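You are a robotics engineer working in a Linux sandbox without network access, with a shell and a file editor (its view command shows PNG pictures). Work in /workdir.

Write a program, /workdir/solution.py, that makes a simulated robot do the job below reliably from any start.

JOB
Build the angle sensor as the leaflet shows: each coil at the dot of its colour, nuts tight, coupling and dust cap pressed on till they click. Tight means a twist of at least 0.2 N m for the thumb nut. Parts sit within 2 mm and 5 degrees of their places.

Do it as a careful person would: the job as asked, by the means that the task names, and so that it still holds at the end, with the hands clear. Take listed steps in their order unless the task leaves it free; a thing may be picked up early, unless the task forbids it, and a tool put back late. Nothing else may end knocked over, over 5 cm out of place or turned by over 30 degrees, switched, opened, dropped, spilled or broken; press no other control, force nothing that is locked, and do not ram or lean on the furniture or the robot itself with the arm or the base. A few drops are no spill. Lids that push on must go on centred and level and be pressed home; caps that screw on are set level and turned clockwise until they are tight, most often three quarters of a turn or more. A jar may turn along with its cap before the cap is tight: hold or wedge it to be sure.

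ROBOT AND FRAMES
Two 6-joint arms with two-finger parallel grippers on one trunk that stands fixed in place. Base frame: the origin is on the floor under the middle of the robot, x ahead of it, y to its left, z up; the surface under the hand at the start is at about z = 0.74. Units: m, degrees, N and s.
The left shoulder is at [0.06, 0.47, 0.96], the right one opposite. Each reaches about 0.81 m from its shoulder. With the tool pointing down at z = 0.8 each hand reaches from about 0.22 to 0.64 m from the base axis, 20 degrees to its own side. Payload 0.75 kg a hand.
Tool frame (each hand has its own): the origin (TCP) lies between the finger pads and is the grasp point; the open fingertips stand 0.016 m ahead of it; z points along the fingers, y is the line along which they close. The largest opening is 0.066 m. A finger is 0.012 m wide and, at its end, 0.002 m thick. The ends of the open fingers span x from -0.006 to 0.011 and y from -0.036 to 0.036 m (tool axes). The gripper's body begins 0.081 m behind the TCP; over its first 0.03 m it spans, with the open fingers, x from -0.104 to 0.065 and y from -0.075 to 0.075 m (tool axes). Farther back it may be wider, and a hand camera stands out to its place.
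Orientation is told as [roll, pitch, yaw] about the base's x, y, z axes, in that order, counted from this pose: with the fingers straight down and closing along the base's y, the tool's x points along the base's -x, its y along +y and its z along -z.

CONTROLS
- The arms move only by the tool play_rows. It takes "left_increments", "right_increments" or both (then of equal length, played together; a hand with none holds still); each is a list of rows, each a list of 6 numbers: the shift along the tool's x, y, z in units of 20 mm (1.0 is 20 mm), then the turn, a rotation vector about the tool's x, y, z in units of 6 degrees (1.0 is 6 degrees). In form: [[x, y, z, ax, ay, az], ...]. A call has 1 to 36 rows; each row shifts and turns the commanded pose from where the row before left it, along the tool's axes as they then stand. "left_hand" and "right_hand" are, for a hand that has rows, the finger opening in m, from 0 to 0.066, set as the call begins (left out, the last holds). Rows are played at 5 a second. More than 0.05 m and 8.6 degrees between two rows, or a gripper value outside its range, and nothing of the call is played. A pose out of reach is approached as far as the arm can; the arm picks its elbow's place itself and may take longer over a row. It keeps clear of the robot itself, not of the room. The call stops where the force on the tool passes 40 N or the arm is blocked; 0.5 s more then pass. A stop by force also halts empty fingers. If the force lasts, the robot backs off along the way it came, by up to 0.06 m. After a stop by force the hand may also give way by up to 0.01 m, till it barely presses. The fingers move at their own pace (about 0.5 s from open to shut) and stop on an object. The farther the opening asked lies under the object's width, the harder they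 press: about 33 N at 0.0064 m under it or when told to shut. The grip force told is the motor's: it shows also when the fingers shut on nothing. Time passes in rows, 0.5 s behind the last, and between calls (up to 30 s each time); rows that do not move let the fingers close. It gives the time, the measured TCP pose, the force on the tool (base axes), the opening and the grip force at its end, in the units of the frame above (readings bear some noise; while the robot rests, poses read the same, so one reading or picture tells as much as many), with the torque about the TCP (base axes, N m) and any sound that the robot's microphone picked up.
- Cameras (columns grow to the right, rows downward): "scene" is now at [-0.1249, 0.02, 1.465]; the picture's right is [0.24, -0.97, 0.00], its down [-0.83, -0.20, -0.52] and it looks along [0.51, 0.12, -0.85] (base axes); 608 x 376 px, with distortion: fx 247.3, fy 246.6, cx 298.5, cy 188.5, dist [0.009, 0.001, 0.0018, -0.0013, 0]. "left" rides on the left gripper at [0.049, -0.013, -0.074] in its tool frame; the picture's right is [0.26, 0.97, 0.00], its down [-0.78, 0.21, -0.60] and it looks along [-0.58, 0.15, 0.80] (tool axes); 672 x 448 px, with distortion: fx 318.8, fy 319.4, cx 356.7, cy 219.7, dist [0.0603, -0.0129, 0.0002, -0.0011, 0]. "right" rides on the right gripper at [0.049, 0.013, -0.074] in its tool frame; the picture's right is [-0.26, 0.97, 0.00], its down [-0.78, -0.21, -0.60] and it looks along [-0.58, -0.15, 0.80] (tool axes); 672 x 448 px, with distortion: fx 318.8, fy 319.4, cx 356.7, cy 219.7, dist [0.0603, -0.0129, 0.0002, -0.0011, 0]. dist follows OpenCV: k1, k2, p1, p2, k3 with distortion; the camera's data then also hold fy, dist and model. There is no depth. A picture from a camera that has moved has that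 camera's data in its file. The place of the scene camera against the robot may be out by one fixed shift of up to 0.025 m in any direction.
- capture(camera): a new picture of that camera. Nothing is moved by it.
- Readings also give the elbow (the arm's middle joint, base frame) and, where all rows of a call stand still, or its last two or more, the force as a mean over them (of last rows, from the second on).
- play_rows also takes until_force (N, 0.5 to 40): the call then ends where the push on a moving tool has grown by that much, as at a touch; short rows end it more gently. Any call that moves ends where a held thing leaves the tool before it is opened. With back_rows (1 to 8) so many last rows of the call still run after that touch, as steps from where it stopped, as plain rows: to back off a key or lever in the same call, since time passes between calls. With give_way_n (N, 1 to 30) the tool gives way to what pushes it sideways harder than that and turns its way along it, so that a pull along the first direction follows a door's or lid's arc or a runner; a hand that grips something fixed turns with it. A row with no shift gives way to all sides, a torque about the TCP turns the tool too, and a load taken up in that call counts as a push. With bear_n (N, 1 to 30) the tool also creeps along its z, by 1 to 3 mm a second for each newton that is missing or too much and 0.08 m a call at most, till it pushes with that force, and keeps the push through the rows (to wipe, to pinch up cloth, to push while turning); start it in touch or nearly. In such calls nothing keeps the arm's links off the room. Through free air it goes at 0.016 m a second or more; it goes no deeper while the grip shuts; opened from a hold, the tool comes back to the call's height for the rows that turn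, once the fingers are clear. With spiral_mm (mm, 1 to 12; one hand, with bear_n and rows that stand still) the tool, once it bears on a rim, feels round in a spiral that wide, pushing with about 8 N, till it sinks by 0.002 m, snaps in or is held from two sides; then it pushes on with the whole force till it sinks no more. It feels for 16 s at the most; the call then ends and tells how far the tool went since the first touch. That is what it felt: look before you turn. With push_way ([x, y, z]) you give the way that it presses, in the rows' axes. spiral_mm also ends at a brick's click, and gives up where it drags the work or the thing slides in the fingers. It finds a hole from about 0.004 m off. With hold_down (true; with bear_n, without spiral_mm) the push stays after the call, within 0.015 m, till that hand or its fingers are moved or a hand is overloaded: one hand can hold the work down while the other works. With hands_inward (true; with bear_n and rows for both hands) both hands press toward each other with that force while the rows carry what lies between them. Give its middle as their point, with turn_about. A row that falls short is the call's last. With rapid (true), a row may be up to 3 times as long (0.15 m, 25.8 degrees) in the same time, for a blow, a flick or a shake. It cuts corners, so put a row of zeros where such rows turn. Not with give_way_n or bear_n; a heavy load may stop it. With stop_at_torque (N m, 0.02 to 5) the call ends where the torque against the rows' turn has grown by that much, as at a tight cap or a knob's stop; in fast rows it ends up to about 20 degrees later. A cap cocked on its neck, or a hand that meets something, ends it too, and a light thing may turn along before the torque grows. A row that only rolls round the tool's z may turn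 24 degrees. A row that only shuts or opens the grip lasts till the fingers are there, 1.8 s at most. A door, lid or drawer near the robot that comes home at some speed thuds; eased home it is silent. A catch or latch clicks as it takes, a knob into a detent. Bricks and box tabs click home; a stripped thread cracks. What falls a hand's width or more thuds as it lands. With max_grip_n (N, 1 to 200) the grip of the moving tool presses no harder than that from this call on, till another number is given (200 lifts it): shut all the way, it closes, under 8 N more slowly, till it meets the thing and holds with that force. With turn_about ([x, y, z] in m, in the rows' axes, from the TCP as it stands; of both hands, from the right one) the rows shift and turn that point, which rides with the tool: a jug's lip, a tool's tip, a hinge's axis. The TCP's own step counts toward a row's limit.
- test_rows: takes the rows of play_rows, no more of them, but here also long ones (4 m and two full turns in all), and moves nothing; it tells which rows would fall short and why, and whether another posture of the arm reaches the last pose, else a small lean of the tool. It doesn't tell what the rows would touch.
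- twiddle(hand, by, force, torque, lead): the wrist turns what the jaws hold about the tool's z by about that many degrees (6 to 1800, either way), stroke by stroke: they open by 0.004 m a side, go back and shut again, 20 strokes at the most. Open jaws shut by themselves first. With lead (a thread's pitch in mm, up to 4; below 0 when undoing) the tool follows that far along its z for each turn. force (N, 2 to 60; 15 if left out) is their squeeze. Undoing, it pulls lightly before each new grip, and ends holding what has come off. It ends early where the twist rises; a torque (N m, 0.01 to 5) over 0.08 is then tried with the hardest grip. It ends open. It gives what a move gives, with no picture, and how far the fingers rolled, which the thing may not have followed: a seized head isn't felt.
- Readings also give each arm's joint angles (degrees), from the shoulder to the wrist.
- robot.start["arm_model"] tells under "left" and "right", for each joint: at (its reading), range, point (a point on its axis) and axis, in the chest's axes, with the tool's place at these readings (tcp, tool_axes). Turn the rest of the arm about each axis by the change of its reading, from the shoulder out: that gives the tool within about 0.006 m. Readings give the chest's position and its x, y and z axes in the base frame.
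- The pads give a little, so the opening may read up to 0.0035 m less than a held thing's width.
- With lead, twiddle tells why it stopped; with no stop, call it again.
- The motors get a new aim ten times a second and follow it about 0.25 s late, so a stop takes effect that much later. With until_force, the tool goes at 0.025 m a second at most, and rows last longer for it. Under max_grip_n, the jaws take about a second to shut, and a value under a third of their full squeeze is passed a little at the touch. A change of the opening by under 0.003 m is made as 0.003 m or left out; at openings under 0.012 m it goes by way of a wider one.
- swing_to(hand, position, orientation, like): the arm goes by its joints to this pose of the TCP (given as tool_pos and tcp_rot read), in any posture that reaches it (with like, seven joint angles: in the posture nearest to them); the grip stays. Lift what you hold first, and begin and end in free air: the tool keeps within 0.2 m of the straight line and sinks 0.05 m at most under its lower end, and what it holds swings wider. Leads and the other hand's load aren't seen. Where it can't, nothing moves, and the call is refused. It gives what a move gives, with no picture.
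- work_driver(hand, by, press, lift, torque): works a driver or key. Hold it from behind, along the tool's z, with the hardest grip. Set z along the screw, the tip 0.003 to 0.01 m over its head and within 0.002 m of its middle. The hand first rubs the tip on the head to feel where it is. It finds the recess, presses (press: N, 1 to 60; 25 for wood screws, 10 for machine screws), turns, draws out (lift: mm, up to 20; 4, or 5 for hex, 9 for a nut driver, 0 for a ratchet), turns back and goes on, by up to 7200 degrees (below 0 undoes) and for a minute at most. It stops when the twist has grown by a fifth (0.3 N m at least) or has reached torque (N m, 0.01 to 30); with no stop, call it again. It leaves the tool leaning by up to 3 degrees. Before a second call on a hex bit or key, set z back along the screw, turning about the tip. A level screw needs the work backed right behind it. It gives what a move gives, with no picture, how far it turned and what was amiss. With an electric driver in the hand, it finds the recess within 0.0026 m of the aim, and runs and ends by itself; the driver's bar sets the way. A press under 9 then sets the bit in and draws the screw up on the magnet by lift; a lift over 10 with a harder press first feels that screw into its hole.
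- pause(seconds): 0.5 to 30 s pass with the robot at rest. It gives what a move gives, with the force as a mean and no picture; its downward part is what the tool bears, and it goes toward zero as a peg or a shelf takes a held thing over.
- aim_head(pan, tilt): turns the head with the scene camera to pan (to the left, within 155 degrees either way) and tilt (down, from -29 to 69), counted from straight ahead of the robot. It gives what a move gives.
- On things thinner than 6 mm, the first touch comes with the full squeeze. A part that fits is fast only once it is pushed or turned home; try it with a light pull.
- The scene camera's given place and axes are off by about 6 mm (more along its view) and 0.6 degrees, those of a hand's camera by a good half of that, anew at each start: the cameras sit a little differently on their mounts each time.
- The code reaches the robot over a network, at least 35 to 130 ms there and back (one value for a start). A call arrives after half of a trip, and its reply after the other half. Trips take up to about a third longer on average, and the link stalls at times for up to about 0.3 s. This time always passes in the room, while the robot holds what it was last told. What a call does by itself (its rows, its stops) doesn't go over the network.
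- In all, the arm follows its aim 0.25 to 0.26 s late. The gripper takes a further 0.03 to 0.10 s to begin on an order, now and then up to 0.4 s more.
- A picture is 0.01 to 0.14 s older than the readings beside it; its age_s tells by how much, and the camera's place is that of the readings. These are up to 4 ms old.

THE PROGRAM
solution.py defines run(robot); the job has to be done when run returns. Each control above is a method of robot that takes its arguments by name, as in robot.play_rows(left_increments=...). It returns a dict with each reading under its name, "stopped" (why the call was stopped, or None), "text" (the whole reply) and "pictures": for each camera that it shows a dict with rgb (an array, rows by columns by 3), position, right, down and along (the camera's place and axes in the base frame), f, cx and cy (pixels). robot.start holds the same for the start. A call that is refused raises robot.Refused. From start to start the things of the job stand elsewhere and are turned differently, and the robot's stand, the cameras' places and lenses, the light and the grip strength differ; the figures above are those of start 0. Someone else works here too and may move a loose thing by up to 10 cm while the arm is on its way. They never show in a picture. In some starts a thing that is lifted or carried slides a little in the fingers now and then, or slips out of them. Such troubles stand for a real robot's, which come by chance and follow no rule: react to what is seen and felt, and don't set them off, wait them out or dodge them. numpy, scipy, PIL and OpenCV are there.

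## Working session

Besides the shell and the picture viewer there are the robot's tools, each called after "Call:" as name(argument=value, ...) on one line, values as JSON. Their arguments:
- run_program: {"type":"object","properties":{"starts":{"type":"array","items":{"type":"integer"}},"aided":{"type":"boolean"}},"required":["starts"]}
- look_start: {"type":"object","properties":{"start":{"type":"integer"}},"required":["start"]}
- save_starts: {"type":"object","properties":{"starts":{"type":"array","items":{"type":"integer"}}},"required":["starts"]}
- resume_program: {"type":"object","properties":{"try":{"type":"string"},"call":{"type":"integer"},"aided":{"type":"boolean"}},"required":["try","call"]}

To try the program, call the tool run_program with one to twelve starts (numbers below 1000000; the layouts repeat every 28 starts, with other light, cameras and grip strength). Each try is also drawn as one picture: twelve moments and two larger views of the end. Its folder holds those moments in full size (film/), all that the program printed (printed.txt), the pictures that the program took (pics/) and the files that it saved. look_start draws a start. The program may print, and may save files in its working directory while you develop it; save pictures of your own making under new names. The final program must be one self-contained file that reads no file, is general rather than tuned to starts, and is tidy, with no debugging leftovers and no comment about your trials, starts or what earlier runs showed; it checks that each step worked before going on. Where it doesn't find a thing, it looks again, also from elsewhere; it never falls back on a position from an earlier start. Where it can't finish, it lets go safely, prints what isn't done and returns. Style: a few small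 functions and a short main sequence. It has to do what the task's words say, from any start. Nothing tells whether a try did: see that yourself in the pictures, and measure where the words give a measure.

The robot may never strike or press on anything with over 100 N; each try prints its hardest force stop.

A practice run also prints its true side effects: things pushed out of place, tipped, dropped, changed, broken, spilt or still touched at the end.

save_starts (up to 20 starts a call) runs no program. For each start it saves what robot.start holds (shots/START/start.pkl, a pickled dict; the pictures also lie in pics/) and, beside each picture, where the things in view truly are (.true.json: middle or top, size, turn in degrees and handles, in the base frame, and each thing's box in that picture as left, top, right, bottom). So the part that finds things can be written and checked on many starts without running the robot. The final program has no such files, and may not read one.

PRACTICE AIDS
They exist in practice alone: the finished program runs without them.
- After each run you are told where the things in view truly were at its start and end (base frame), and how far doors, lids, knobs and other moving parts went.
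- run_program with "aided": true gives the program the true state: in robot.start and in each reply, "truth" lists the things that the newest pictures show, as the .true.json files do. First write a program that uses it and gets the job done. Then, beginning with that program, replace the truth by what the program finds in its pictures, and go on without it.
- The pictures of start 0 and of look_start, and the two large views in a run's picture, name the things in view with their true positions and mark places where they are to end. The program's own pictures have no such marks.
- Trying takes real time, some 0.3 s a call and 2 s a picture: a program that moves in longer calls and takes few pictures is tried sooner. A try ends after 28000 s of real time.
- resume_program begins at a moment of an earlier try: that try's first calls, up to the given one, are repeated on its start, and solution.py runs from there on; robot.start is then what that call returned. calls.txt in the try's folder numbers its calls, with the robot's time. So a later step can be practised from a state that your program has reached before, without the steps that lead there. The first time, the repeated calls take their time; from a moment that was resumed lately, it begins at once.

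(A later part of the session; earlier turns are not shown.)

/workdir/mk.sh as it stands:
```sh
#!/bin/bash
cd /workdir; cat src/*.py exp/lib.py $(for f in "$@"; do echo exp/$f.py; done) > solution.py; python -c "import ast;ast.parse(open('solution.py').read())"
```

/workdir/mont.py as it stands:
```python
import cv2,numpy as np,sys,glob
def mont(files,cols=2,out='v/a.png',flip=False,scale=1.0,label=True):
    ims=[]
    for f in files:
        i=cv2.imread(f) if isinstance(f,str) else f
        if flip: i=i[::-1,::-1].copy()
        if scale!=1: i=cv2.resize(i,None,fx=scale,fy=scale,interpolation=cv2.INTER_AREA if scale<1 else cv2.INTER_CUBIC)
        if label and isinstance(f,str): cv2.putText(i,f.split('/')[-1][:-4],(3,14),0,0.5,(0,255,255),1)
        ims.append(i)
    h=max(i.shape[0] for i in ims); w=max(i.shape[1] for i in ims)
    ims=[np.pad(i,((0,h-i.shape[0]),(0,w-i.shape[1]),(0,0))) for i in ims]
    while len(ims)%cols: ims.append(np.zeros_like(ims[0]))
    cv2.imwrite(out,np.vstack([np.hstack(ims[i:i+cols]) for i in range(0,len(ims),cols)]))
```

```bash
cd /workdir && cp -r src src_old7 && ./mk.sh full && cat sm.sh nt.sh && df -h . | tail -1
```

```text
#!/bin/bash
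# sm.sh RUN : summary of troubles
for d in /workdir/runs/$1_*; do echo "== $(basename $d) $(( ($(stat -c %Y $d/printed.txt) - $(stat -c %Y $d/solution.py))/60 )) min: $(grep ===== $d/notes.txt | awk '{if(p)printf "%d ",$1-p;p=$1}')"; awk '/=====/{k=$3} /!!/{n=$1;$1="";$2="";s=k":"$0; c[s]++; if(c[s]==1){o[++m]=s;f[s]=n}} END{for(i=1;i<=m;i++)print "   ",f[o[i]],c[o[i]]"x",o[i]}' $d/notes.txt | sed 's/Trying again: //' | cut -c1-90; done
#!/bin/bash
# nt.sh run from to
awk -v a=${2:-0} -v b=${3:-99999} '$1>=a && $1<=b' /workdir/runs/$1/notes.txt | cut -c1-${W:-170}
/dev/vda        252G  9.4G   72G  12% /
```

Call:
run_program(starts=[127,131,133,134,135,136,137,138,139,140,141,142], aided=true)

```text
start 127: the program ran to its end; ended at 1350 s after 848 calls; force stops 0; side effects: none; picture: runs/071_start127/film.png
truly, at the start (base frame, m): coil middle [0.446, 0.438, 0.752], turned 98.0 degrees; coil middle [0.329, 0.531, 0.753], turned -27.0 degrees; coil middle [0.291, 0.393, 0.753], turned -104.0 degrees; coil middle [0.339, 0.25, 0.753], turned -98.0 degrees; coil middle [0.317, 0.467, 0.759], turned 65.0 degrees; coil middle [0.426, 0.533, 0.753], turned -112.0 degrees; ball bearing middle [0.626, 0.075, 0.745], turned 127.0 degrees; ball bearing middle [0.377, -0.235, 0.745], turned 115.0 degrees; magnet shaft middle [0.524, 0.338, 0.779], turned -75.0 degrees; spacer middle [0.396, 0.286, 0.746], turned -170.0 degrees; spacer middle [0.459, 0.48, 0.759], turned -123.0 degrees; spacer middle [0.373, 0.111, 0.759], turned 62.0 degrees; round circuit board middle [0.372, -0.164, 0.763], turned 99.0 degrees; end plate middle [0.545, -0.198, 0.751], turned -175.0 degrees; thumb nut middle [0.288, 0.275, 0.747], turned -91.0 degrees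; thumb nut middle [0.292, 0.124, 0.747], turned -143.0 degrees
truly, at the end (base frame, m): ball bearing middle [0.469, 0.15, 0.821], turned -116.0 degrees; spacer middle [0.44, 0.098, 0.779], turned -95.0 degrees; round circuit board middle [0.47, 0.15, 0.811], turned -90.0 degrees; end plate middle [0.47, 0.15, 0.81], turned -90.0 degrees; thumb nut middle [0.44, 0.202, 0.818], turned -88.0 degrees; thumb nut middle [0.44, 0.098, 0.818], turned -78.0 degrees; thumb nut middle [0.53, 0.15, 0.818], turned -10.0 degrees; shaft coupling middle [0.47, 0.15, 0.838], turned 51.0 degrees; dust cap middle [0.425, 0.15, 0.821], turned 27.0 degrees; angle sensor housing middle [0.47, 0.15, 0.785], turned -90.0 degrees
fitted 19 cpu 105 rss [356, 264]

start 131: the program ran to its end; ended at 1574 s after 989 calls; force stops 0; side effects: none; picture: runs/071_start131/film.png
truly, at the start (base frame, m): coil middle [0.469, 0.339, 0.759], turned 124.0 degrees; coil middle [0.421, 0.33, 0.759], turned -106.0 degrees; coil middle [0.354, 0.19, 0.753], turned 176.0 degrees; coil middle [0.562, 0.283, 0.753], turned -87.0 degrees; coil middle [0.335, 0.271, 0.753], turned 166.0 degrees; coil middle [0.414, 0.375, 0.759], turned -101.0 degrees; ball bearing middle [0.632, 0.446, 0.745], turned 74.0 degrees; ball bearing middle [0.418, -0.078, 0.745], turned 82.0 degrees; magnet shaft middle [0.58, 0.518, 0.779], turned -88.0 degrees; spacer middle [0.616, 0.33, 0.765], turned -49.0 degrees; spacer middle [0.527, 0.245, 0.759], turned 63.0 degrees; spacer middle [0.522, 0.469, 0.759], turned 4.0 degrees; round circuit board middle [0.406, -0.223, 0.763], turned -165.0 degrees; end plate middle [0.696, -0.127, 0.751], turned -104.0 degrees; thumb nut middle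 [0.387, 0.124, 0.747], turned 129.0 degrees; thumb nut middle [0.358, 0.062, 0.747], turned 137.0 degrees
truly, at the end (base frame, m): ball bearing middle [0.52, 0.1, 0.821], turned 115.0 degrees; spacer middle [0.49, 0.048, 0.779], turned 38.0 degrees; round circuit board middle [0.52, 0.1, 0.811], turned -90.0 degrees; end plate middle [0.52, 0.1, 0.81], turned -90.0 degrees; thumb nut middle [0.49, 0.048, 0.818], turned 118.0 degrees; thumb nut middle [0.58, 0.1, 0.818], turned 150.0 degrees; thumb nut middle [0.49, 0.152, 0.818], turned 14.0 degrees; shaft coupling middle [0.52, 0.1, 0.838], turned -147.0 degrees; dust cap middle [0.475, 0.1, 0.821], turned 145.0 degrees
fitted 19 cpu 84 rss [346, 281]

start 133: the program ran to its end; ended at 1335 s after 774 calls; force stops 0; side effects: none; picture: runs/071_start133/film.png
truly, at the start (base frame, m): coil middle [0.331, 0.346, 0.759], turned -87.0 degrees; coil middle [0.257, 0.515, 0.753], turned 6.0 degrees; coil middle [0.25, 0.227, 0.753], turned -42.0 degrees; coil middle [0.323, 0.296, 0.759], turned 39.0 degrees; coil middle [0.263, 0.385, 0.759], turned 8.0 degrees; coil middle [0.445, 0.298, 0.753], turned -18.0 degrees; ball bearing middle [0.475, 0.504, 0.745], turned -5.0 degrees; ball bearing middle [0.432, -0.216, 0.745], turned 177.0 degrees; magnet shaft middle [0.534, 0.48, 0.779], turned 2.0 degrees; spacer middle [0.522, 0.324, 0.765], turned -18.0 degrees; spacer middle [0.329, 0.229, 0.746], turned 171.0 degrees; spacer middle [0.402, 0.329, 0.746], turned 90.0 degrees; round circuit board middle [0.337, -0.295, 0.759], turned 161.0 degrees; end plate middle [0.609, -0.19, 0.751], turned 31.0 degrees; thumb nut middle [0.251, 0.144, 0.747], turned 58.0 degrees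; thumb nut middle [0.282, 0.06, 0.747], turned -94.0 degrees
truly, at the end (base frame, m): ball bearing middle [0.42, 0.1, 0.821], turned -60.0 degrees; spacer middle [0.39, 0.049, 0.779], turned 6.0 degrees; round circuit board middle [0.42, 0.1, 0.811], turned -90.0 degrees; end plate middle [0.42, 0.101, 0.81], turned -90.0 degrees; thumb nut middle [0.48, 0.1, 0.818], turned 12.0 degrees; thumb nut middle [0.39, 0.048, 0.818], turned -39.0 degrees; thumb nut middle [0.39, 0.152, 0.818], turned 4.0 degrees; shaft coupling middle [0.42, 0.101, 0.838], turned 79.0 degrees; dust cap middle [0.375, 0.101, 0.821], turned 146.0 degrees
fitted 19 cpu 88 rss [339, 250]

start 134: the program ran to its end; ended at 1220 s after 756 calls; force stops 0; side effects: none; picture: runs/071_start134/film.png
truly, at the start (base frame, m): coil middle [0.383, 0.386, 0.759], turned -83.0 degrees; coil middle [0.434, 0.533, 0.753], turned -75.0 degrees; coil middle [0.34, 0.288, 0.759], turned -90.0 degrees; coil middle [0.435, 0.309, 0.756], turned -74.0 degrees; coil middle [0.384, 0.322, 0.759], turned 27.0 degrees; coil middle [0.407, 0.458, 0.752], turned 174.0 degrees; ball bearing middle [0.631, 0.461, 0.745], turned -32.0 degrees; ball bearing middle [0.458, -0.291, 0.745], turned -98.0 degrees; magnet shaft middle [0.51, 0.27, 0.779], turned 10.0 degrees; spacer middle [0.345, 0.188, 0.759], turned 93.0 degrees; spacer middle [0.597, 0.118, 0.759], turned -95.0 degrees; spacer middle [0.48, -0.077, 0.759], turned -56.0 degrees; round circuit board middle [0.367, -0.236, 0.764], turned 4.0 degrees; end plate middle [0.646, -0.191, 0.751], turned -170.0 degrees; thumb nut middle [0.396, 0.247, 0.747], turned -71.0 degrees; thumb nut middle [0.298, 0.073, 0.747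], turned 122.0 degrees
truly, at the end (base frame, m): ball bearing middle [0.47, 0.1, 0.821], turned -4.0 degrees; round circuit board middle [0.47, 0.1, 0.811], turned -90.0 degrees; end plate middle [0.469, 0.1, 0.81], turned -90.0 degrees; thumb nut middle [0.44, 0.152, 0.818], turned 158.0 degrees; thumb nut middle [0.53, 0.1, 0.818], turned -109.0 degrees; thumb nut middle [0.44, 0.048, 0.818], turned -57.0 degrees; shaft coupling middle [0.47, 0.1, 0.838], turned 81.0 degrees; dust cap middle [0.425, 0.1, 0.821], turned -84.0 degrees
fitted 19 cpu 85 rss [349, 264]

start 135: the program ran to its end; ended at 1402 s after 903 calls; force stops 0; side effects: none; picture: runs/071_start135/film.png
truly, at the start (base frame, m): coil middle [0.499, 0.324, 0.752], turned 85.0 degrees; coil middle [0.443, 0.487, 0.753], turned -151.0 degrees; coil middle [0.354, 0.184, 0.753], turned 54.0 degrees; coil middle [0.43, 0.254, 0.759], turned 165.0 degrees; coil middle [0.366, 0.236, 0.759], turned 169.0 degrees; coil middle [0.403, 0.338, 0.759], turned 144.0 degrees; ball bearing middle [0.532, 0.374, 0.745], turned -35.0 degrees; ball bearing middle [0.342, -0.128, 0.745], turned 175.0 degrees; magnet shaft middle [0.451, 0.185, 0.779], turned 52.0 degrees; spacer middle [0.669, 0.303, 0.746], turned 93.0 degrees; spacer middle [0.66, 0.089, 0.759], turned -48.0 degrees; spacer middle [0.543, 0.196, 0.759], turned -16.0 degrees; round circuit board middle [0.39, -0.286, 0.763], turned 110.0 degrees; end plate middle [0.685, -0.29, 0.751], turned -37.0 degrees; thumb nut middle [0.337, 0.089, 0.747], turned -82.0 degrees; thumb nut middle [0.329, -0.045, 0.747], turned -28.0 degrees
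truly, at the end (base frame, m): coil middle [0.485, 0.03, 0.773], turned 178.0 degrees; ball bearing middle [0.52, 0.05, 0.821], turned -155.0 degrees; magnet shaft middle [0.52, 0.05, 0.8], turned 117.0 degrees; spacer middle [0.49, 0.102, 0.779], turned -34.0 degrees; spacer middle [0.49, -0.002, 0.779], turned -79.0 degrees; round circuit board middle [0.52, 0.05, 0.811], turned -90.0 degrees; end plate middle [0.52, 0.05, 0.81], turned -90.0 degrees; thumb nut middle [0.58, 0.05, 0.818], turned -18.0 degrees; thumb nut middle [0.49, 0.102, 0.818], turned 133.0 degrees; thumb nut middle [0.49, -0.002, 0.818], turned -75.0 degrees; shaft coupling middle [0.52, 0.05, 0.838], turned 107.0 degrees; dust cap middle [0.475, 0.05, 0.821], turned -122.0 degrees
fitted 19 cpu 73 rss [353, 244]

start 136: the program ran to its end; ended at 1263 s after 791 calls; force stops 0; side effects: none; picture: runs/071_start136/film.png
truly, at the start (base frame, m): coil middle [0.309, 0.303, 0.759], turned -107.0 degrees; coil middle [0.305, 0.48, 0.753], turned -128.0 degrees; coil middle [0.25, 0.207, 0.756], turned -32.0 degrees; coil middle [0.333, 0.224, 0.759], turned -151.0 degrees; coil middle [0.247, 0.342, 0.753], turned 100.0 degrees; coil middle [0.458, 0.4, 0.753], turned 158.0 degrees; ball bearing middle [0.542, 0.143, 0.745], turned 105.0 degrees; ball bearing middle [0.294, -0.145, 0.745], turned -27.0 degrees; magnet shaft middle [0.259, 0.084, 0.779], turned 77.0 degrees; spacer middle [0.288, 0.435, 0.759], turned 88.0 degrees; spacer middle [0.478, 0.197, 0.759], turned 134.0 degrees; spacer middle [0.507, 0.413, 0.759], turned -5.0 degrees; round circuit board middle [0.347, -0.315, 0.76], turned 105.0 degrees; end plate middle [0.613, -0.24, 0.751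], turned -50.0 degrees; thumb nut middle [0.241, 0.157, 0.747], turned 136.0 degrees; thumb nut middle [0.296, 0.01, 0.747], turned -154.0 degrees
truly, at the end (base frame, m): ball bearing middle [0.42, 0.05, 0.821], turned -112.0 degrees; magnet shaft middle [0.42, 0.05, 0.8], turned 66.0 degrees; spacer middle [0.39, 0.102, 0.779], turned 20.0 degrees; spacer middle [0.39, -0.002, 0.779], turned 73.0 degrees; round circuit board middle [0.42, 0.05, 0.811], turned -90.0 degrees; end plate middle [0.42, 0.05, 0.81], turned -90.0 degrees; thumb nut middle [0.48, 0.05, 0.818], turned 90.0 degrees; thumb nut middle [0.39, -0.002, 0.818], turned -34.0 degrees; thumb nut middle [0.39, 0.102, 0.818], turned -105.0 degrees; shaft coupling middle [0.42, 0.05, 0.838], turned -150.0 degrees; dust cap middle [0.375, 0.05, 0.821], turned 55.0 degrees
fitted 19 cpu 86 rss [335, 256]

start 137: the program ran to its end; ended at 1161 s after 733 calls; force stops 0; side effects: none; picture: runs/071_start137/film.png
truly, at the start (base frame, m): coil middle [0.322, 0.316, 0.759], turned -57.0 degrees; coil middle [0.264, 0.345, 0.759], turned -177.0 degrees; coil middle [0.238, 0.174, 0.753], turned -106.0 degrees; coil middle [0.305, 0.238, 0.759], turned -97.0 degrees; coil middle [0.263, 0.3, 0.759], turned -79.0 degrees; coil middle [0.325, 0.434, 0.753], turned 80.0 degrees; ball bearing middle [0.569, 0.019, 0.745], turned 145.0 degrees; ball bearing middle [0.265, -0.117, 0.745], turned -87.0 degrees; magnet shaft middle [0.397, 0.347, 0.779], turned 108.0 degrees; spacer middle [0.602, 0.285, 0.759], turned -61.0 degrees; spacer middle [0.582, 0.246, 0.759], turned 31.0 degrees; spacer middle [0.436, 0.219, 0.759], turned -76.0 degrees; round circuit board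 middle [0.317, -0.217, 0.763], turned -49.0 degrees; end plate middle [0.515, -0.163, 0.751], turned 0.0 degrees; thumb nut middle [0.236, 0.088, 0.747], turned -126.0 degrees; thumb nut middle [0.298, 0.079, 0.747], turned 166.0 degrees
truly, at the end (base frame, m): ball bearing middle [0.42, 0.05, 0.82], turned 160.0 degrees; round circuit board middle [0.42, 0.05, 0.811], turned -90.0 degrees; end plate middle [0.42, 0.05, 0.81], turned -90.0 degrees; thumb nut middle [0.39, 0.102, 0.818], turned -118.0 degrees; thumb nut middle [0.39, -0.002, 0.818], turned -88.0 degrees; thumb nut middle [0.48, 0.05, 0.818], turned 73.0 degrees; shaft coupling middle [0.419, 0.05, 0.838], turned 153.0 degrees; dust cap middle [0.375, 0.05, 0.821], turned 149.0 degrees
fitted 19 cpu 73 rss [342, 249]

start 138: the program ran to its end; ended at 1295 s after 823 calls; force stops 0; side effects: none; picture: runs/071_start138/film.png
truly, at the start (base frame, m): coil middle [0.393, 0.43, 0.759], turned 97.0 degrees; coil middle [0.44, 0.523, 0.753], turned -130.0 degrees; coil middle [0.357, 0.303, 0.756], turned 54.0 degrees; coil middle [0.433, 0.297, 0.756], turned -22.0 degrees; coil middle [0.346, 0.416, 0.753], turned -14.0 degrees; coil middle [0.582, 0.505, 0.753], turned 25.0 degrees; ball bearing middle [0.696, 0.267, 0.745], turned 179.0 degrees; ball bearing middle [0.656, 0.159, 0.745], turned -27.0 degrees; magnet shaft middle [0.486, 0.365, 0.779], turned 51.0 degrees; spacer middle [0.691, 0.384, 0.759], turned 101.0 degrees; spacer middle [0.543, 0.295, 0.759], turned 169.0 degrees; spacer middle [0.645, 0.525, 0.759], turned 44.0 degrees; round circuit board middle [0.434, -0.14, 0.763], turned -175.0 degrees; end plate middle [0.627, -0.081, 0.751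], turned -88.0 degrees; thumb nut middle [0.395, 0.201, 0.747], turned -138.0 degrees; thumb nut middle [0.392, 0.151, 0.747], turned -163.0 degrees
truly, at the end (base frame, m): ball bearing middle [0.52, 0.15, 0.82], turned 142.0 degrees; round circuit board middle [0.52, 0.15, 0.811], turned -90.0 degrees; end plate middle [0.52, 0.15, 0.81], turned -90.0 degrees; thumb nut middle [0.58, 0.15, 0.818], turned 80.0 degrees; thumb nut middle [0.49, 0.098, 0.818], turned -12.0 degrees; thumb nut middle [0.49, 0.202, 0.818], turned -132.0 degrees; shaft coupling middle [0.52, 0.15, 0.838], turned -39.0 degrees; dust cap middle [0.475, 0.151, 0.821], turned -78.0 degrees
fitted 19 cpu 94 rss [335, 248]

start 139: the program ran to its end; ended at 1259 s after 823 calls; force stops 0; side effects: none; picture: runs/071_start139/film.png
truly, at the start (base frame, m): coil middle [0.424, 0.245, 0.759], turned -103.0 degrees; coil middle [0.322, 0.369, 0.753], turned -168.0 degrees; coil middle [0.398, 0.163, 0.753], turned -33.0 degrees; coil middle [0.477, 0.193, 0.753], turned -97.0 degrees; coil middle [0.422, 0.335, 0.759], turned -113.0 degrees; coil middle [0.362, 0.426, 0.753], turned -103.0 degrees; ball bearing middle [0.593, 0.407, 0.745], turned -85.0 degrees; ball bearing middle [0.65, 0.102, 0.745], turned 160.0 degrees; magnet shaft middle [0.542, 0.469, 0.779], turned -24.0 degrees; spacer middle [0.566, 0.164, 0.759], turned 115.0 degrees; spacer middle [0.609, 0.184, 0.759], turned -99.0 degrees; spacer middle [0.505, -0.122, 0.759], turned -37.0 degrees; round circuit board middle [0.389, -0.282, 0.763], turned 42.0 degrees; end plate middle [0.596, -0.331, 0.751], turned 178.0 degrees; thumb nut middle [0.377, 0.072, 0.747], turned 77.0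 degrees; thumb nut middle [0.312, 0.115, 0.747], turned -103.0 degrees
truly, at the end (base frame, m): ball bearing middle [0.519, 0.051, 0.82], turned 180.0 degrees; spacer middle [0.49, -0.002, 0.779], turned -18.0 degrees; round circuit board middle [0.52, 0.051, 0.811], turned -90.0 degrees; end plate middle [0.52, 0.05, 0.81], turned -90.0 degrees; thumb nut middle [0.49, 0.102, 0.818], turned 111.0 degrees; thumb nut middle [0.58, 0.05, 0.818], turned 20.0 degrees; thumb nut middle [0.49, -0.002, 0.818], turned -155.0 degrees; shaft coupling middle [0.519, 0.05, 0.838], turned 126.0 degrees; dust cap middle [0.475, 0.051, 0.821], turned 110.0 degrees
fitted 19 cpu 57 rss [330, 244]

start 140: the program ran to its end; ended at 688 s after 489 calls; force stops 0; side effects: none; picture: runs/071_start140/film.png
truly, at the start (base frame, m): coil middle [0.328, 0.26, 0.759], turned 67.0 degrees; coil middle [0.262, 0.366, 0.753], turned -124.0 degrees; coil middle [0.266, 0.177, 0.759], turned -90.0 degrees; coil middle [0.418, 0.148, 0.753], turned 80.0 degrees; coil middle [0.247, 0.225, 0.753], turned 107.0 degrees; coil middle [0.317, 0.411, 0.753], turned -1.0 degrees; ball bearing middle [0.517, -0.137, 0.745], turned -89.0 degrees; ball bearing middle [0.573, -0.11, 0.745], turned 113.0 degrees; magnet shaft middle [0.578, 0.025, 0.779], turned -77.0 degrees; spacer middle [0.544, 0.114, 0.759], turned -112.0 degrees; spacer middle [0.472, -0.169, 0.759], turned 136.0 degrees; spacer middle [0.612, 0.326, 0.759], turned 155.0 degrees; round circuit board middle [0.302, -0.296, 0.763], turned -155.0 degrees; end plate middle [0.491, -0.318, 0.751], turned 96.0 degrees; thumb nut middle [0.273, 0.082, 0.747], turned -62.0 degrees; thumb nut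 middle [0.241, 0.006, 0.747], turned -85.0 degrees
truly, at the end (base frame, m): coil middle [0.42, 0.04, 0.773], turned 71.0 degrees; coil middle [0.455, -0.02, 0.773], turned 121.0 degrees; coil middle [0.455, 0.02, 0.773], turned 136.0 degrees; coil middle [0.42, -0.04, 0.773], turned -27.0 degrees; coil middle [0.385, 0.02, 0.773], turned 148.0 degrees; coil middle [0.385, -0.02, 0.773], turned -166.0 degrees; ball bearing middle [0.42, 0.0, 0.765], turned -159.0 degrees; ball bearing middle [0.573, -0.11, 0.745], turned 113.0 degrees; magnet shaft middle [0.599, -0.009, 0.759], turned -91.0 degrees; spacer middle [0.544, 0.114, 0.759], turned -112.0 degrees; spacer middle [0.472, -0.169, 0.759], turned 136.0 degrees; spacer middle [0.612, 0.326, 0.759], turned 155.0 degrees; round circuit board middle [0.302, -0.296, 0.763], turned -155.0 degrees; end plate middle [0.491, -0.318, 0.751], turned 96.0 degrees; thumb nut middle [0.273, 0.082, 0.747], turned -62.0 degrees; thumb nut middle [0.241, 0.006, 0.747], turned -85.0 degrees
TIME UP
fitted 7 cpu 51 rss [323, 260]

start 141: the program ran to its end; ended at 1332 s after 800 calls; force stops 0; side effects: none; picture: runs/071_start141/film.png
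truly, at the start (base frame, m): coil middle [0.369, 0.243, 0.759], turned -94.0 degrees; coil middle [0.464, 0.355, 0.753], turned 166.0 degrees; coil middle [0.313, 0.199, 0.759], turned -102.0 degrees; coil middle [0.474, 0.162, 0.753], turned 158.0 degrees; coil middle [0.312, 0.278, 0.759], turned 95.0 degrees; coil middle [0.296, 0.423, 0.753], turned 149.0 degrees; ball bearing middle [0.224, 0.002, 0.745], turned 36.0 degrees; ball bearing middle [0.456, -0.387, 0.745], turned 57.0 degrees; magnet shaft middle [0.437, 0.312, 0.759], turned 94.0 degrees; spacer middle [0.397, 0.156, 0.759], turned 80.0 degrees; spacer middle [0.545, 0.126, 0.759], turned 67.0 degrees; spacer middle [0.629, 0.275, 0.759], turned 45.0 degrees; round circuit board middle [0.325, -0.333, 0.763], turned -150.0 degrees; end plate middle [0.517, -0.258, 0.751], turned -91.0 degrees; thumb nut middle [0.295, 0.107, 0.747], turned -100.0 degrees; thumb nut middle [0.292, 0.004, 0.747], turned -148.0 degrees
truly, at the end (base frame, m): ball bearing middle [0.419, 0.0, 0.82], turned -71.0 degrees; magnet shaft middle [0.419, 0.0, 0.8], turned 49.0 degrees; spacer middle [0.39, 0.052, 0.779], turned 53.0 degrees; spacer middle [0.39, -0.052, 0.779], turned 7.0 degrees; round circuit board middle [0.42, 0.0, 0.811], turned -90.0 degrees; end plate middle [0.419, 0.0, 0.81], turned -90.0 degrees; thumb nut middle [0.39, 0.052, 0.818], turned 31.0 degrees; thumb nut middle [0.48, 0.0, 0.818], turned 67.0 degrees; thumb nut middle [0.39, -0.052, 0.818], turned 0.0 degrees; shaft coupling middle [0.419, 0.0, 0.838], turned 130.0 degrees; dust cap middle [0.375, 0.0, 0.821], turned 70.0 degrees
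fitted 19 cpu 98 rss [325, 245]

start 142: the program ran to its end; ended at 1312 s after 832 calls; force stops 1, the hardest at 40 N; side effects: none; picture: runs/071_start142/film.png
truly, at the start (base frame, m): coil middle [0.45, 0.333, 0.752], turned -90.0 degrees; coil middle [0.496, 0.448, 0.753], turned -54.0 degrees; coil middle [0.34, 0.238, 0.759], turned -90.0 degrees; coil middle [0.377, 0.244, 0.759], turned -71.0 degrees; coil middle [0.314, 0.31, 0.759], turned 28.0 degrees; coil middle [0.493, 0.399, 0.753], turned -61.0 degrees; ball bearing middle [0.604, 0.064, 0.745], turned 75.0 degrees; ball bearing middle [0.6, -0.012, 0.745], turned 75.0 degrees; magnet shaft middle [0.721, 0.37, 0.779], turned 130.0 degrees; spacer middle [0.58, 0.374, 0.759], turned -53.0 degrees; spacer middle [0.58, -0.128, 0.759], turned 119.0 degrees; spacer middle [0.518, -0.095, 0.759], turned -29.0 degrees; round circuit board middle [0.332, -0.315, 0.76], turned 32.0 degrees; end plate middle [0.55, -0.262, 0.751], turned -169.0 degrees; thumb nut middle [0.344, 0.107, 0.747], turned -111.0 degrees; thumb nut middle [0.34, 0.028, 0.747], turned 175.0 degrees
truly, at the end (base frame, m): ball bearing middle [0.47, 0.05, 0.821], turned 79.0 degrees; spacer middle [0.44, -0.002, 0.779], turned -9.0 degrees; round circuit board middle [0.47, 0.05, 0.811], turned -90.0 degrees; end plate middle [0.47, 0.05, 0.81], turned -90.0 degrees; thumb nut middle [0.53, 0.05, 0.818], turned -67.0 degrees; thumb nut middle [0.44, 0.102, 0.818], turned -40.0 degrees; thumb nut middle [0.44, -0.002, 0.818], turned -131.0 degrees; shaft coupling middle [0.47, 0.05, 0.838], turned -155.0 degrees; dust cap middle [0.425, 0.05, 0.821], turned -29.0 degrees
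fitted 19 cpu 63 rss [345, 261]
```

```bash
cd /workdir; ./sm.sh 071; awk '/===== 7/{p=1} p' runs/071_start140/notes.txt | grep -v travel | cut -c1-170
```

```text
== 071_start127 45 min: 40 24 24 24 61 25 23 28 22 22 87 35 30 63 78 60 71 19 
    209 1x 4:  the part slipped out of the fingers
    228 1x 4:  the fingers did not close on the blue coil
    438 1x 10:  the part slipped out of the fingers
    609 1x 14:  the part slipped out of the fingers
== 071_start131 64 min: 41 26 23 24 26 23 27 23 25 26 29 29 37 64 125 133 169 24 
    643 1x 15:  the part slipped out of the fingers
    779 1x 16:  the part slipped out of the fingers
    793 1x 16:  something is in the way of the fingers
== 071_start133 51 min: 35 27 23 23 24 33 21 27 29 29 44 33 45 42 63 79 61 26 
== 071_start134 47 min: 43 27 21 27 22 22 24 20 24 25 26 30 28 61 83 58 74 26 
== 071_start135 60 min: 38 23 45 24 28 52 23 23 23 25 42 35 34 48 125 116 61 22 
    164 1x 2:  the fingers did not close on the red coil
    195 1x 2:  BASE MOVED
    261 1x 5:  something is in the way of the fingers
    322 1x 6:  BASE MOVED
== 071_start136 49 min: 36 45 24 23 48 25 25 22 22 25 31 29 27 56 81 63 67 26 
    134 1x 1:  the part slipped out of the fingers
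    230 1x 4:  the part slipped out of the fingers
== 071_start137 45 min: 42 21 21 20 35 22 20 23 21 23 24 27 33 37 94 65 67 27 
    200 1x 4:  the part slipped out of the fingers
== 071_start138 50 min: 75 26 26 26 22 27 21 23 26 28 23 30 78 40 87 65 72 21 
== 071_start139 54 min: 60 23 27 26 37 24 27 22 24 31 27 30 30 41 109 98 57 23 
    225 1x 4:  the part slipped out of the fingers
== 071_start140 11 min: 38 24 20 40 23 21 23 
    176 1x 3:  the fingers did not close on the red coil
    291 1x 7:  the part slipped out of the fingers
    399 2x 7:  no magnet shaft was found that can be taken
== 071_start141 55 min: 42 23 24 23 25 21 26 20 33 27 32 37 33 45 103 88 60 27 
== 071_start142 57 min: 67 23 24 24 22 23 22 25 23 25 24 31 33 48 108 93 79 24 
276 ===== 7 magnet shaft t 434 cpu 41 rss [313,246]
276 route magnet shaft 1 left 1.6 30.0 0.65 0.9469955
278 loose 0.87 0 [-0.3,1.0,1.0,0.3,-0.2,-0.7]
288 gripped 10.8 [-0.1,-0.5,-0.5] q3 45.59
290 held 0.75 167 [-0.2,0.2,0.5,-0.1,0.5,0.2]
291 STOP stopped in row 6 (left hand): the held thing left the tool; the commanded pose is now the measured one
291 !! Trying again: the part slipped out of the fingers
299 found magnet shaft 0.82 [596.5,-10.9,759.3] 89
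345 found magnet shaft 0.74 [597.1,-10.4,758.4] 90
399 found magnet shaft 0.73 [597.9,-11.1,758.1] 90
399 !! Trying again: no magnet shaft was found that can be taken
443 found magnet shaft 0.75 [597.9,-11.3,758.5] 88
489 found magnet shaft 0.77 [596.9,-10.8,758.8] 89
489 !! Trying again: no magnet shaft was found that can be taken
```

```bash
cd /workdir && cat dev.py; sed -n 1,30p t53.py; cat show.py; ls runs/071_start140
```

```text
import pickle,sys,glob,time
for _f in sorted(glob.glob('/workdir/src/*.py')): exec(compile(open(_f).read(),_f,'exec'))
from mont import mont
np.set_printoptions(precision=2,suppress=True,linewidth=200)
def campose(p):
    U,_,V=np.linalg.svd(np.stack([p['right'],p['down'],p['along']],1)); return pose(p['position'],U@V)
def darkmask(v):
    d=(v.smooth.max(2)<62).astype(np.uint8); d=cv2.morphologyEx(d,cv2.MORPH_OPEN,np.ones((5,5)))
    n,lab=cv2.connectedComponents(d); m=np.isin(lab,[l for l in set(lab[330,[5,100,570,666]])|set(lab[440,[60,150,560,620]]) if l])
    v.free&=1-cv2.dilate(m.astype(np.uint8),np.ones((7,7)))
def draw(v,items,s=2,crop=None,others=()):
    im=cv2.resize(v.rgb[...,::-1],None,fx=s,fy=s,interpolation=cv2.INTER_CUBIC)
    allp=[]
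    for sh,T in items:
        e=visible_edges(v,sh,T,[o for o in list(items)+list(others) if o[1] is not T])
        allp.append(e.pixels)
        for p in e.pixels: cv2.circle(im,tuple(np.rint(((p+.5)*s-.5)*16).astype(int)),14,(255,0,255),-1,cv2.LINE_AA,4)
    if crop:
        P=np.vstack(allp); c=(P.min(0)+P.max(0))/2*s if len(P) else np.array([300,200])*s
        im=cv2.getRectSubPix(im,(crop,crop) if np.isscalar(crop) else crop,tuple(map(float,np.rint(c))))
    return im
def refine(fn,G,obs,free,spread=None,reaches=(4,3,2,1.5,1.5),gs=2.0,shared=False):
    """obs: list of [view,pose,others]; refines the geometry G[free] with each pose free (prior: spread)."""
    G=dict(G);n=len(free);prior=np.linalg.inv(spread_of(20,10) if spread is None else spread);G0=dict(G);P0=[o[1].copy() for o in obs]
    for reach in reaches:
        S=fn(G);D=[]
        for k in free:
            g=dict(G);g[k]+=1e-4;D.append(fn(g))
        rows=[]
        for o in obs:
            v,T=o[:2];e=visible_edges(v,S,T,o[2] if len(o)>2 else ())
            off,w=find_edges(v,e,reach);eye=carry(inv(T),v.camera[:3,3]);J=edge_gains(v,e,T[:3,3])
            p0=S.outline(eye)[0];Jg=[]
            for d in D:
                p1=d.outline(eye)[0]
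                Jg.append((((p1-p0)[e.index]@T[:3,:3].T)*J[:,:3]).sum(1)/1e-4 if len(p1)==len(p0) else 0*off)
            rows.append((np.c_[np.array(Jg).T,J],off,w))
        x=np.zeros((len(obs),n+6))
        for it in range(3):
            H=np.eye(n)/gs**2;b=np.array([G0[k]-G[k] for k in free])/gs**2;st=[]
            for (J,off,w),xi,o,p0 in zip(rows,x,obs,P0):
                t=w/(1+((off-J@xi)/(0.45*reach))**2)**2;A=J.T@(t[:,None]*J);c=J.T@(t*off);A[n:,n:]+=prior;c[n:]-=prior@step_between(p0,o[1])
                K=np.linalg.inv(A[n:,n:]);H+=A[:n,:n]-A[:n,n:]@K@A[n:,:n];b+=c[:n]-A[:n,n:]@K@c[n:];st.append((K,A,c))
            g=np.linalg.solve(H,b)
            x=np.array([np.r_[g,K@(c[n:]-A[n:,:n]@g)] for K,A,c in st])
        for k,d in zip(free,g): G[k]+=d
        for o,xi in zip(obs,x): o[1]=nudged(o[1],xi[n:])
    sd=np.sqrt(np.diag(np.linalg.inv(H)))
    print(', '.join('%s=%.2f'%(k,G[k])+('(%.1f)'%s if s>0.1 else '') for k,s in zip(free,sd)))
    return G
class FakeRobot:
    def __init__(s,n): s.start=pickle.load(open(f'/workdir/shots/{n}/start.pkl','rb'))
def load(folder,name='log.pkl'):
    D=pickle.load(open(f'{folder}/{name}','rb'))
    for d in D['log']:
        if 'pic' in d:
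            d['pic']['rgb']=cv2.imdecode(d['pic']['rgb'],1)
    return D
def mkview(d,D=None):
    v=View(d['pic'],d['camera']);v.free=cv2.imdecode(d['free'],0) if d['free'][1]==80 and d['free'][2]==78 else np.unpackbits(d['free'])[:v.free.size].reshape(v.free.shape)
    if D is not None and d.get('read') is not None:
        a=D['arms'][d['h']];v.camera=tool_pose(SIDES[d['h']],d['read']+a['offsets'])@a['mount']
    return v
def truth(n):
    import json;seen={}
    for f in glob.glob(f'/workdir/shots/{n%28}/pics/*.true.json'):
        for t in json.load(open(f))['things']: seen[(t['name'],tuple(t['centre']))]=t
    return list(seen.values())
def remask(v,d,D):
    a=Arm.__new__(Arm);a.width=d['w'];a.mount=D['arms'][d['h']]['mount'];v.free[:]=0;v.free[3:-3,3:-3]=1;a.mask_fingers(v);return v
def surveys(n,run='010'):
    D=load(f'runs/{run}_start{n}');return D,[remask(mkview(d,D),d,D) for d in D['log'] if d['tag']=='survey']
def crop_up(v,p,size_mm,out=260,im=None,s=1):
    """crop round point p, turned so that world up is up"""
    c=v.pixels(np.array(p));u=v.pixels(np.array(p)+[0,0,.01])-c;k=out/(size_mm*MM*319/np.linalg.norm(v.camera[:3,3]-p))
    M=cv2.getRotationMatrix2D(tuple(map(float,(c+.5)*s-.5)),np.degrees(np.arctan2(u[0],-u[1])),k/s);M[:,2]+=out/2-((c+.5)*s-.5)
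    return cv2.warpAffine((255*(v.rgb[...,::-1]/255.)**.75).astype(np.uint8) if im is None else im,M,(out,out),flags=cv2.INTER_CUBIC)
def bench_of(folder):
    D=load(folder);n=int(folder.split('start')[1]);b=Bench(FakeRobot(0));b.base=D['base']
    for a in b.arms: a.offsets,a.mount=D['arms'][a.name]['offsets'],D['arms'][a.name]['mount']
    V=[remask(mkview(d,D),d,D) for d in D['log'] if d['tag']=='survey']
    d=[d for d in D['log'] if d['tag']=='scene'][0];head=mkview(d);head.camera=shifted(head.camera,(b.base[:3,3]-d['found'][0][:3,3])*('calls' not in D))
    b.relief=np.maximum(PLATFORM_TOP,skyline(b,head.colours(CHART.points(TABLE))!=MAT,.17))
    T={(t['name'],tuple(t['centre'])):t for c in D.get('calls',[]) for t in c['reply'].get('truth',[])}
    return b,V,head,(list(T.values()) or truth(n)),D
SETS=[f'runs/010_start{n}' for n in(0,3,6,15,21,22)]+[f'runs/035_start{n}' for n in(29,30,37,42,51,54,55)]
NAME={'circuit board':'round circuit board','bearing':'ball bearing','coupling':'shaft coupling'}
def tname(k): return 'coil' if 'coil' in k.name else NAME.get(k.name,k.name)
from dev import *
exec(open('exp/lib.py').read());print=_print
def note(*a): pass
def log(*a,**k): pass
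class R: start=None;Refused=None
def views_of(run,lo,hi,tag='survey'):
    L=pickle.load(open(f'runs/{run}/log.pkl','rb'));V=[]
    for d in L['log']:
        if lo<=d['n']<=hi and d['tag']==tag and 'pic' in d:
            p=dict(d['pic']);p['rgb']=cv2.imdecode(p['rgb'],1);v=View(p,d['camera']);v.free=cv2.imdecode(d['free'],0);v.n=d['n'];V.append(v)
    return V
if __name__=='__main__':
    run='050_start15';b=restore(R,run,88);V=views_of(run,0,88)
    sh=colour_shares(V,TABLE+.012)
    print(patches(sh,BOARD,b.top))
    for xy in patches(sh,BOARD,b.top)[:3]: print(recognise(V,BOARD,xy,TABLE,[(b.sensor,b.base)]))
    bv=best_views(V,np.array([.37,-.164,.75]),.072)
    pal=np.array([[128,128,128],[150,255,100],[0,100,0],[0,0,0],[255,255,255],[0,0,255],[0,128,255],[0,255,255],[255,0,0]],np.uint8)
    cv2.imwrite('v/a.png',cv2.resize(np.vstack([np.hstack([v.rgb[...,::-1] for v in bv]),np.hstack([pal[v.classes] for v in bv])]),None,fx=.66,fy=.66,interpolation=cv2.INTER_AREA))
    for v in bv:
        hsv=cv2.cvtColor(cv2.GaussianBlur(v.rgb.astype(np.float32),(0,0),.7)/255,cv2.COLOR_RGB2HSV)
        for r,z in((25,.752),(50,.752),(100,.74)):
            P=np.array([np.r_[np.add(polar(r*MM,a),(.37,-.164)),z] for a in range(0,360,10)]);print(v.n,r,np.percentile(hsv[v.cells(v.pixels(P))],[20,50,80],axis=0).T.ravel())
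# show.py RUN n[:tag] ... : logged pictures with fitted outlines
from dev import *
import re
exec(open('exp/lib.py').read());print=_print
class R: start=None;Refused=None
K={k.name:k for k in KINDS};ims=[];crop=None;s=2
for a in sys.argv[1:]:
    if a[0]=='c': crop=int(a[1:]);continue
    if a[0]=='s': s=float(a[1:]);continue
    if 'start' in a:
        run=a;L=pickle.load(open(f'runs/{run}/log.pkl','rb'));cks=sorted(int(re.findall(r'ck(\d+)',f)[0]) for f in glob.glob(f'runs/{run}/ck*.pkl'));continue
    n=int(a.rstrip('r'));D=[d for d in L['log'] if d['n']==n];d0=[d for d in D if 'pic' in d][0]
    p=dict(d0['pic']);p['rgb']=cv2.imdecode(p['rgb'],1);v=View(p,d0['camera']);v.free=cv2.imdecode(d0['free'],0)
    b=restore(R,run,max([c for c in cks if c<n] or cks[:1]));items=[]
    for d in D:
        if d.get('fit') is not None: items.append((b.sensor if d['tag'] in('sensor','base') else K[d['kind']].shape,d['fit'][0]))
    im=draw(v,[] if a[-1]=='r' else items,s)
    if crop and items:
        c=v.pixels(carry(items[-1][1],items[-1][0].middle))*s;im=cv2.getRectSubPix(im,(crop,crop),tuple(map(float,np.rint(c))))
    cv2.putText(im,run[-2:]+':'+a,(5,20),0,.7,(0,0,255),2);ims.append(im)
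w=max(1,min(len(ims),1400//ims[0].shape[1]));ims+=[0*ims[0]]*(-len(ims)%w)
cv2.imwrite('v/a.png',np.vstack([np.hstack(ims[k:k+w]) for k in range(0,len(ims),w)]))
calls.txt
ck125.pkl
ck149.pkl
ck169.pkl
ck209.pkl
ck232.pkl
ck253.pkl
ck276.pkl
ck87.pkl
film
film.png
log.pkl
notes.txt
pics
printed.txt
solution.py
```

```bash
cd /workdir && cat src/f_survey.py
```

```text
# ---------------------------------------------------------------- looking over the table

WORK_AREA = Chart(25 * MM, (0.2, 0.78), (-0.55, 0.62)).points(TABLE + 0.01).reshape(-1, 3)


def well_seen(arm, tools, points):
    """For each tool pose, which points the hand camera would show steeply and from near enough."""
    seen = []
    for camera in tools @ arm.mount:
        rays = points - camera[:3, 3]
        pixels = arm.lens.pixels(points, camera)
        clear = arm.lens.shows(pixels[:, None] + [(25, 25), (-25, 25), (0, -25)]).all(1)
        seen.append(clear & (np.linalg.norm(rays, axis=1) < 0.42) & (unit(rays)[:, 2] < -0.68))
    return seen


def survey_poses(bench, points, wanted):
    """Arms and tool poses that between them show each point as often as is wanted."""
    options, covers = [], []
    for arm in bench.arms:
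        grid = np.meshgrid(np.arange(-30, 91, 10) * DEG, np.arange(0.25, 0.7, 0.06), [0.95, 1.0], np.array([-15, 0, 15]) * DEG,
                           np.array([-30, 0, 30]) * DEG)
        heading, out, z, tilt, swerve = (g.ravel() for g in grid)
        heading, out = heading * arm.side + bench.chance.uniform(-5, 5) * DEG, out + bench.chance.uniform(-0.02, 0.02)
        places = shoulder(arm.side) * [1, 1, 0] + np.c_[out * np.cos(heading), out * np.sin(heading), z]
        tools = stack(places, tool_axes(heading + swerve, tilt))
        tools = tools[(arm.room(tools) > 2 * DEG) & (places[:, 0] > 0.22) & (places[:, 1] * arm.side < 0.1)]
        tools = tools[bench.clearance(tools, gripper_points(arm.side, OPEN)[::5]) > 0.04]
        options += [(arm, tool) for tool in tools]
        covers += well_seen(arm, tools, points)
    covers, eyes = np.array(covers, float), np.array([(tool @ arm.mount)[:3, 3] for arm, tool in options])
    wanted, chosen = np.array(wanted, float), []
    while (covers @ wanted).max() > min(4, len(points) / 2):
        best = np.argmax(covers @ wanted)
        chosen.append(options[best])
        wanted = np.maximum(wanted - covers[best], 0)
        covers[np.linalg.norm(eyes - eyes[best], axis=1) < 0.05] = 0
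    return sorted(chosen, key=lambda o: (o[0].side, heading_to(o[0], o[1][:3, 3]) * o[0].side))


def survey(bench, points, wanted):
    """Pictures from the hand cameras that show the points."""
    views = []
    for arm, tool in survey_poses(bench, points, wanted):
        bench.make_way(arm)
        bench.travel(arm, tool, opening=OPEN)
        views.append(arm.look())
        log("survey", views[-1], arm)
    return views


def work_top(bench, head_view):
    """The cells of the chart that belong to this table and do not lie under what stands at its back."""
    mat = head_view.colours(CHART.points(TABLE)) == MAT
    _, labels = cv2.connectedComponents(opened(mat, 0.015).astype(np.uint8))
    near = labels[on_fixture(bench, CHART.points(TABLE), 0.1) & (labels > 0)]
    outline = cv2.convexHull(cv2.findNonZero((labels == np.bincount(near).argmax()).astype(np.uint8)))
    top = cv2.fillConvexPoly(np.zeros(mat.shape, np.uint8), outline, 1)
    top |= np.roll(top, -12, 0) & (CHART.xy[..., 0] < 0.24)
    x, y = np.moveaxis(CHART.xy, -1, 0)
    return (top > 0) & (bench.relief < 0.84) & (x > PLATFORM_EDGE) & (x < 0.8) & (abs(y) < 0.62)


# ---------------------------------------------------------------- finding the parts

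SURE, LIKELY = 0.7, 0.33


def colour_shares(views, z):
    """For each colour class, the share of the pictures that show a cell of the chart in it at this height."""
    points = CHART.points(z)
    votes = np.zeros((BLUE + 1,) + points.shape[:2], np.float32)
    for view in views:
        rays = points - view.camera[:3, 3]
        near = np.nonzero(np.einsum("ijk,ijk->ij", rays, rays) < 2.4 * rays[..., 2] ** 2)
        colours = view.colours(points[near])
        votes[(colours,) + near] += (colours >= 0) * unit(rays[near])[:, 2] ** 2
    return votes / np.maximum(votes.sum(0), 1e-6)


def patches(shares, kind, allowed):
    """Places where a patch of the kind's colour and size stands out from what is round it, the clearest first."""
    span = int((kind.patch + 0.01) / CHART.pitch) + 1
    radius = np.hypot(*np.mgrid[-span:span + 1, -span:span + 1]) * CHART.pitch
    inner, outer = radius < kind.patch, (radius > kind.patch + 0.003) & (radius < kind.patch + 0.01)
    contrast = cv2.filter2D(shares[kind.paint[0][1]].sum(0), -1, inner / inner.sum() - 0.85 * outer / outer.sum())
    peaks = (contrast == cv2.dilate(contrast, disc(2 * kind.patch + 0.006))) & (contrast > 0.22) & allowed
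    return CHART.xy[peaks][np.argsort(-contrast[peaks])]


def paint_match(views, kind, places):
    """For each of a stack of poses, how well the pictures' colours agree with the kind's."""
    shares = []
    for points, colours in kind.paint:
        world = points @ np.swapaxes(places[:, :3, :3], 1, 2) + places[:, None, :3, 3]
        seen = np.array([view.colours(world) for view in views])
        shares.append((np.isin(seen, colours).sum((0, 2)) + 0.5) / ((seen >= 0).sum((0, 2)) + 1))
    return np.mean(shares, 0)


def resting_poses(views, kind, xy, floor):
    """The ways in which a part may rest on a surface at this height with its patch at xy, where its colours fit."""
    if kind.keyed:
        flat = np.array([pose(np.r_[xy, floor + 0.006], rot_z(a)) for a in np.arange(0, 360, 5) * DEG])
        match = paint_match(views, kind, flat)
        best = flat[np.argmax(match + np.roll(match, 1) + np.roll(match, -1))]
        return [best @ pose([0, 0, z], rot_z(a * DEG)) for a in (0, -6, 6) for z in (0.003, -0.005)]
    patch = np.array([0, 0, kind.paint[0][0][0, 2]])
    ways = [(0, 0, patch[2] + 0.002)] + [(180, 0, kind.height - patch[2])] * (not kind.long and not kind.flips)
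    ways += [(90, heading, kind.lying) for heading in range(0, 180 if kind.flips else 360, 20)]
    ways += [(19, heading, patch[2] + 0.003) for heading in range(0, 360, 72) if kind.height < 0.03]
    poses = np.array([pose(np.r_[xy, floor + z], rot_z(heading * DEG) @ rot_y(tilt * DEG)) @ pose(-patch) for tilt, heading, z in ways])
    match = paint_match(views, kind, poses)
    return poses[match > match.max() - 0.3]


def best_views(views, point, radius, count=3):
    """The pictures that show most of what lies round the point, from near and from above."""
    rim = point + np.array([polar(radius, a) + (0,) for a in range(0, 360, 45)] + [(0, 0, 0.02)])
    rays = np.array([view.camera[:3, 3] for view in views]) - point
    shown = np.array([view.shows(view.pixels(rim)).mean() for view in views])
    merit = shown ** 3 * rays[:, 2] / (rays ** 2).sum(1)
    return [views[k] for k in np.argsort(-merit)[:count] if merit[k] > 0.35 * merit.max() and shown[k] > 0.5]


def agreement(views, kind, place, others):
    """How well a part in this pose explains the pictures' edges and colours; a short part is likeliest upright."""
    edges = np.mean([fit_shape([view], kind.shape, place, spread_of(0.7, 0.5), others, (2, 1.5)).score for view in views])
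    colours = min(1.0, paint_match(views, kind, place[None])[0] / 0.6)
    return edges * colours * (1 if kind.long or place[2, 2] > 0.8 or kind.flips and place[2, 2] < -0.8 else 0.8) / kind.clarity


def recognise(views, kind, xy, floor, others):
    """The pose in which a part of this kind explains the pictures best near xy, and how well it does."""
    views = best_views(views, np.r_[xy, floor + 0.01], kind.patch + 0.004)
    best, first = (0.0, None), 0.0
    for guess in resting_poses(views, kind, xy, floor) if views else ():
        spread = spread_of([5, 5, 4 if len(views) > 1 else 2], [7, 7, 10], lever=guess[:3, 3] - carry(guess, kind.shape.middle))
        start = search_shape(views[0], kind.shape, guess, spread, others, 8, 1, (9, 7, 5, 4, 3, 2) if kind.keyed else (4, 3, 2))
        first = max(first, start.score)
        if start.score < max(0.7 * first, 0.2):
            continue
        place = fit_shape(views, kind.shape, guess, spread, others, (4, 3, 2, 2), start.pose).pose
        score = agreement(views, kind, place, others)
        if score > best[0] and -0.005 < kind.shape.lowest(place) - floor < 0.016:
            best = score, place
        if best[0] > 0.78:
            break
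    return best


def overlaps(part, bench):
    """Whether a part would take up the same room as the sensor or another part; the board may overhang one."""
    def inside(one, shape, place):
        within = shape.gap(carry(inv(place) @ one.pose, one.kind.paint[0][0])) < 1.5 * MM
        return within.mean() > (0.6 if shape is BOARD.shape else 0)
    return any(inside(part, *thing) for thing in bench.things()) or any(inside(p, part.shape, part.pose) for p in bench.parts)


def missing(bench):
    """How many parts of each kind are neither fitted nor known to lie somewhere."""
    known = bench.fitted + [part.kind for part in bench.parts]
    return {kind: kind.count - known.count(kind) for kind in KINDS if kind.count > known.count(kind)}


def find_parts(bench, views, allowed, floor):
    """Adds the missing parts that the pictures show on a surface at this height to the bench."""
    low, high, found = colour_shares(views, floor + 0.012), colour_shares(views, floor + 0.023), []
    for kind, count in missing(bench).items():
        for xy in patches(high if kind is SHAFT else low, kind, allowed)[:count + 14]:
            sure = [part for score, part in found if score > SURE]
            if sum(part.kind is kind for part in sure) >= count:
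                break
            others = bench.things() + [(part.shape, part.pose) for part in sure]
            if all(shape.gap(carry(inv(place), [np.r_[xy, floor + 0.01]]))[0] > 0 for shape, place in others):
                score, place = recognise(views, kind, xy, floor, others)
                if score < SURE:
                    score -= 0.12 * sum(other is kind and np.linalg.norm(xy - spot[:2]) < 0.02 for other, spot in bench.doubted)
                if score > LIKELY:
                    found.append((score, Part(kind, shifted(place, max(floor - MM - kind.shape.lowest(place), 0) * UP))))
    for score, part in sorted(found, key=lambda f: -f[0]):
        if part.kind in missing(bench) and not overlaps(part, bench):
            bench.parts.append(part)
            note_part(part, score)


def find_on_rods(bench, views, kind):
    """Adds the board or the plate to the bench if it has come down over the shaft."""
    finds = [recognise(views, kind, bench.base[:2, 3], BASE_TOP + height, bench.things()) for height in (0.038, 0.05)]
    score, place = max(finds, key=lambda find: find[0])
    if score > LIKELY:
        bench.parts.append(Part(kind, place))
        note_part(bench.parts[-1], score)


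def chart_table(bench, views):
    """Heights of the mat, of the dark holders on it and of what stands behind them; and where the mat is bare."""
    shares = colour_shares(views, TABLE + 0.002)
    seen = shares.sum(0) > 0.5
    bench.mat, bench.dark = np.where(seen, shares[MAT] > 0.25, bench.mat), np.where(seen, shares[DARK] > 0.4, bench.dark)
    under = np.any([footprint(part, 0.005 if part.kind.keyed else 0.002) for part in bench.parts] + [seen & False], 0)
    holders = opened(~bench.mat & bench.dark & ~under, 0.007)
    bench.relief = np.maximum(skyline(bench, ~bench.mat & ~grown(holders | under, 0.004), 0.06), TABLE + 0.008 * holders)
    bench.relief[on_fixture(bench, CHART.points(TABLE), 0.002)] = BASE_TOP - 0.008
    bench.relief[CHART.xy[..., 0] < PLATFORM_EDGE] = PLATFORM_TOP
    keyed = np.any([footprint(part, 0.008) for part in bench.parts if part.kind.keyed] + [seen & False], 0)
    bench.bare = (bench.relief == TABLE) & (bench.mat | under & ~grown(holders, 0.01)) & ~keyed


def floors(bench):
    """The surfaces on which a part may lie: their cells and heights."""
    points = CHART.points(TABLE)
    fixture, deck = on_fixture(bench, points), np.linalg.norm(CHART.xy - bench.base[:2, 3], axis=-1) < 0.069
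    deck_height = 0.052 if PLATE in bench.fitted else 0.04 if BOARD in bench.fitted else 0.0
    return [(bench.top & ~fixture, TABLE), (fixture & ~deck, BASE_TOP - 0.008), (deck, BASE_TOP + deck_height)]


def search(bench, around=None, radius=0.13):
    """Looks for the missing parts, round a point or all over the table; more often where the mat is covered."""
    cells = CHART.cells(WORK_AREA)
    keep = bench.top[cells]
    if around is not None:
        keep &= np.linalg.norm(WORK_AREA[:, :2] - around[:2], axis=1) < radius
    views = survey(bench, WORK_AREA[keep], (1 + (around is not None) + grown(~bench.mat, 0.015)[cells])[keep].clip(1, 2))
    for part in list(bench.parts):
        showing = best_views(views, part.middle, part.kind.patch + 0.004)
        near = around is None or np.linalg.norm(part.middle[:2] - around[:2]) < radius
        if near and showing and paint_match(showing, part.kind, part.pose[None])[0] < 0.3:
            bench.parts.remove(part)
    for allowed, floor in floors(bench)[:2 if bench.bare is None else 3]:
        if missing(bench):
            find_parts(bench, views, allowed, floor)
    for kind in missing(bench):
        if kind.keyed and SHAFT in bench.fitted:
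            find_on_rods(bench, views, kind)
    chart_table(bench, views)


def first_search(bench, head_view):
    bench.top = work_top(bench, head_view)
    bench.mat = head_view.colours(CHART.points(TABLE)) == MAT
    bench.dark = np.zeros_like(bench.mat)
    search(bench)
```

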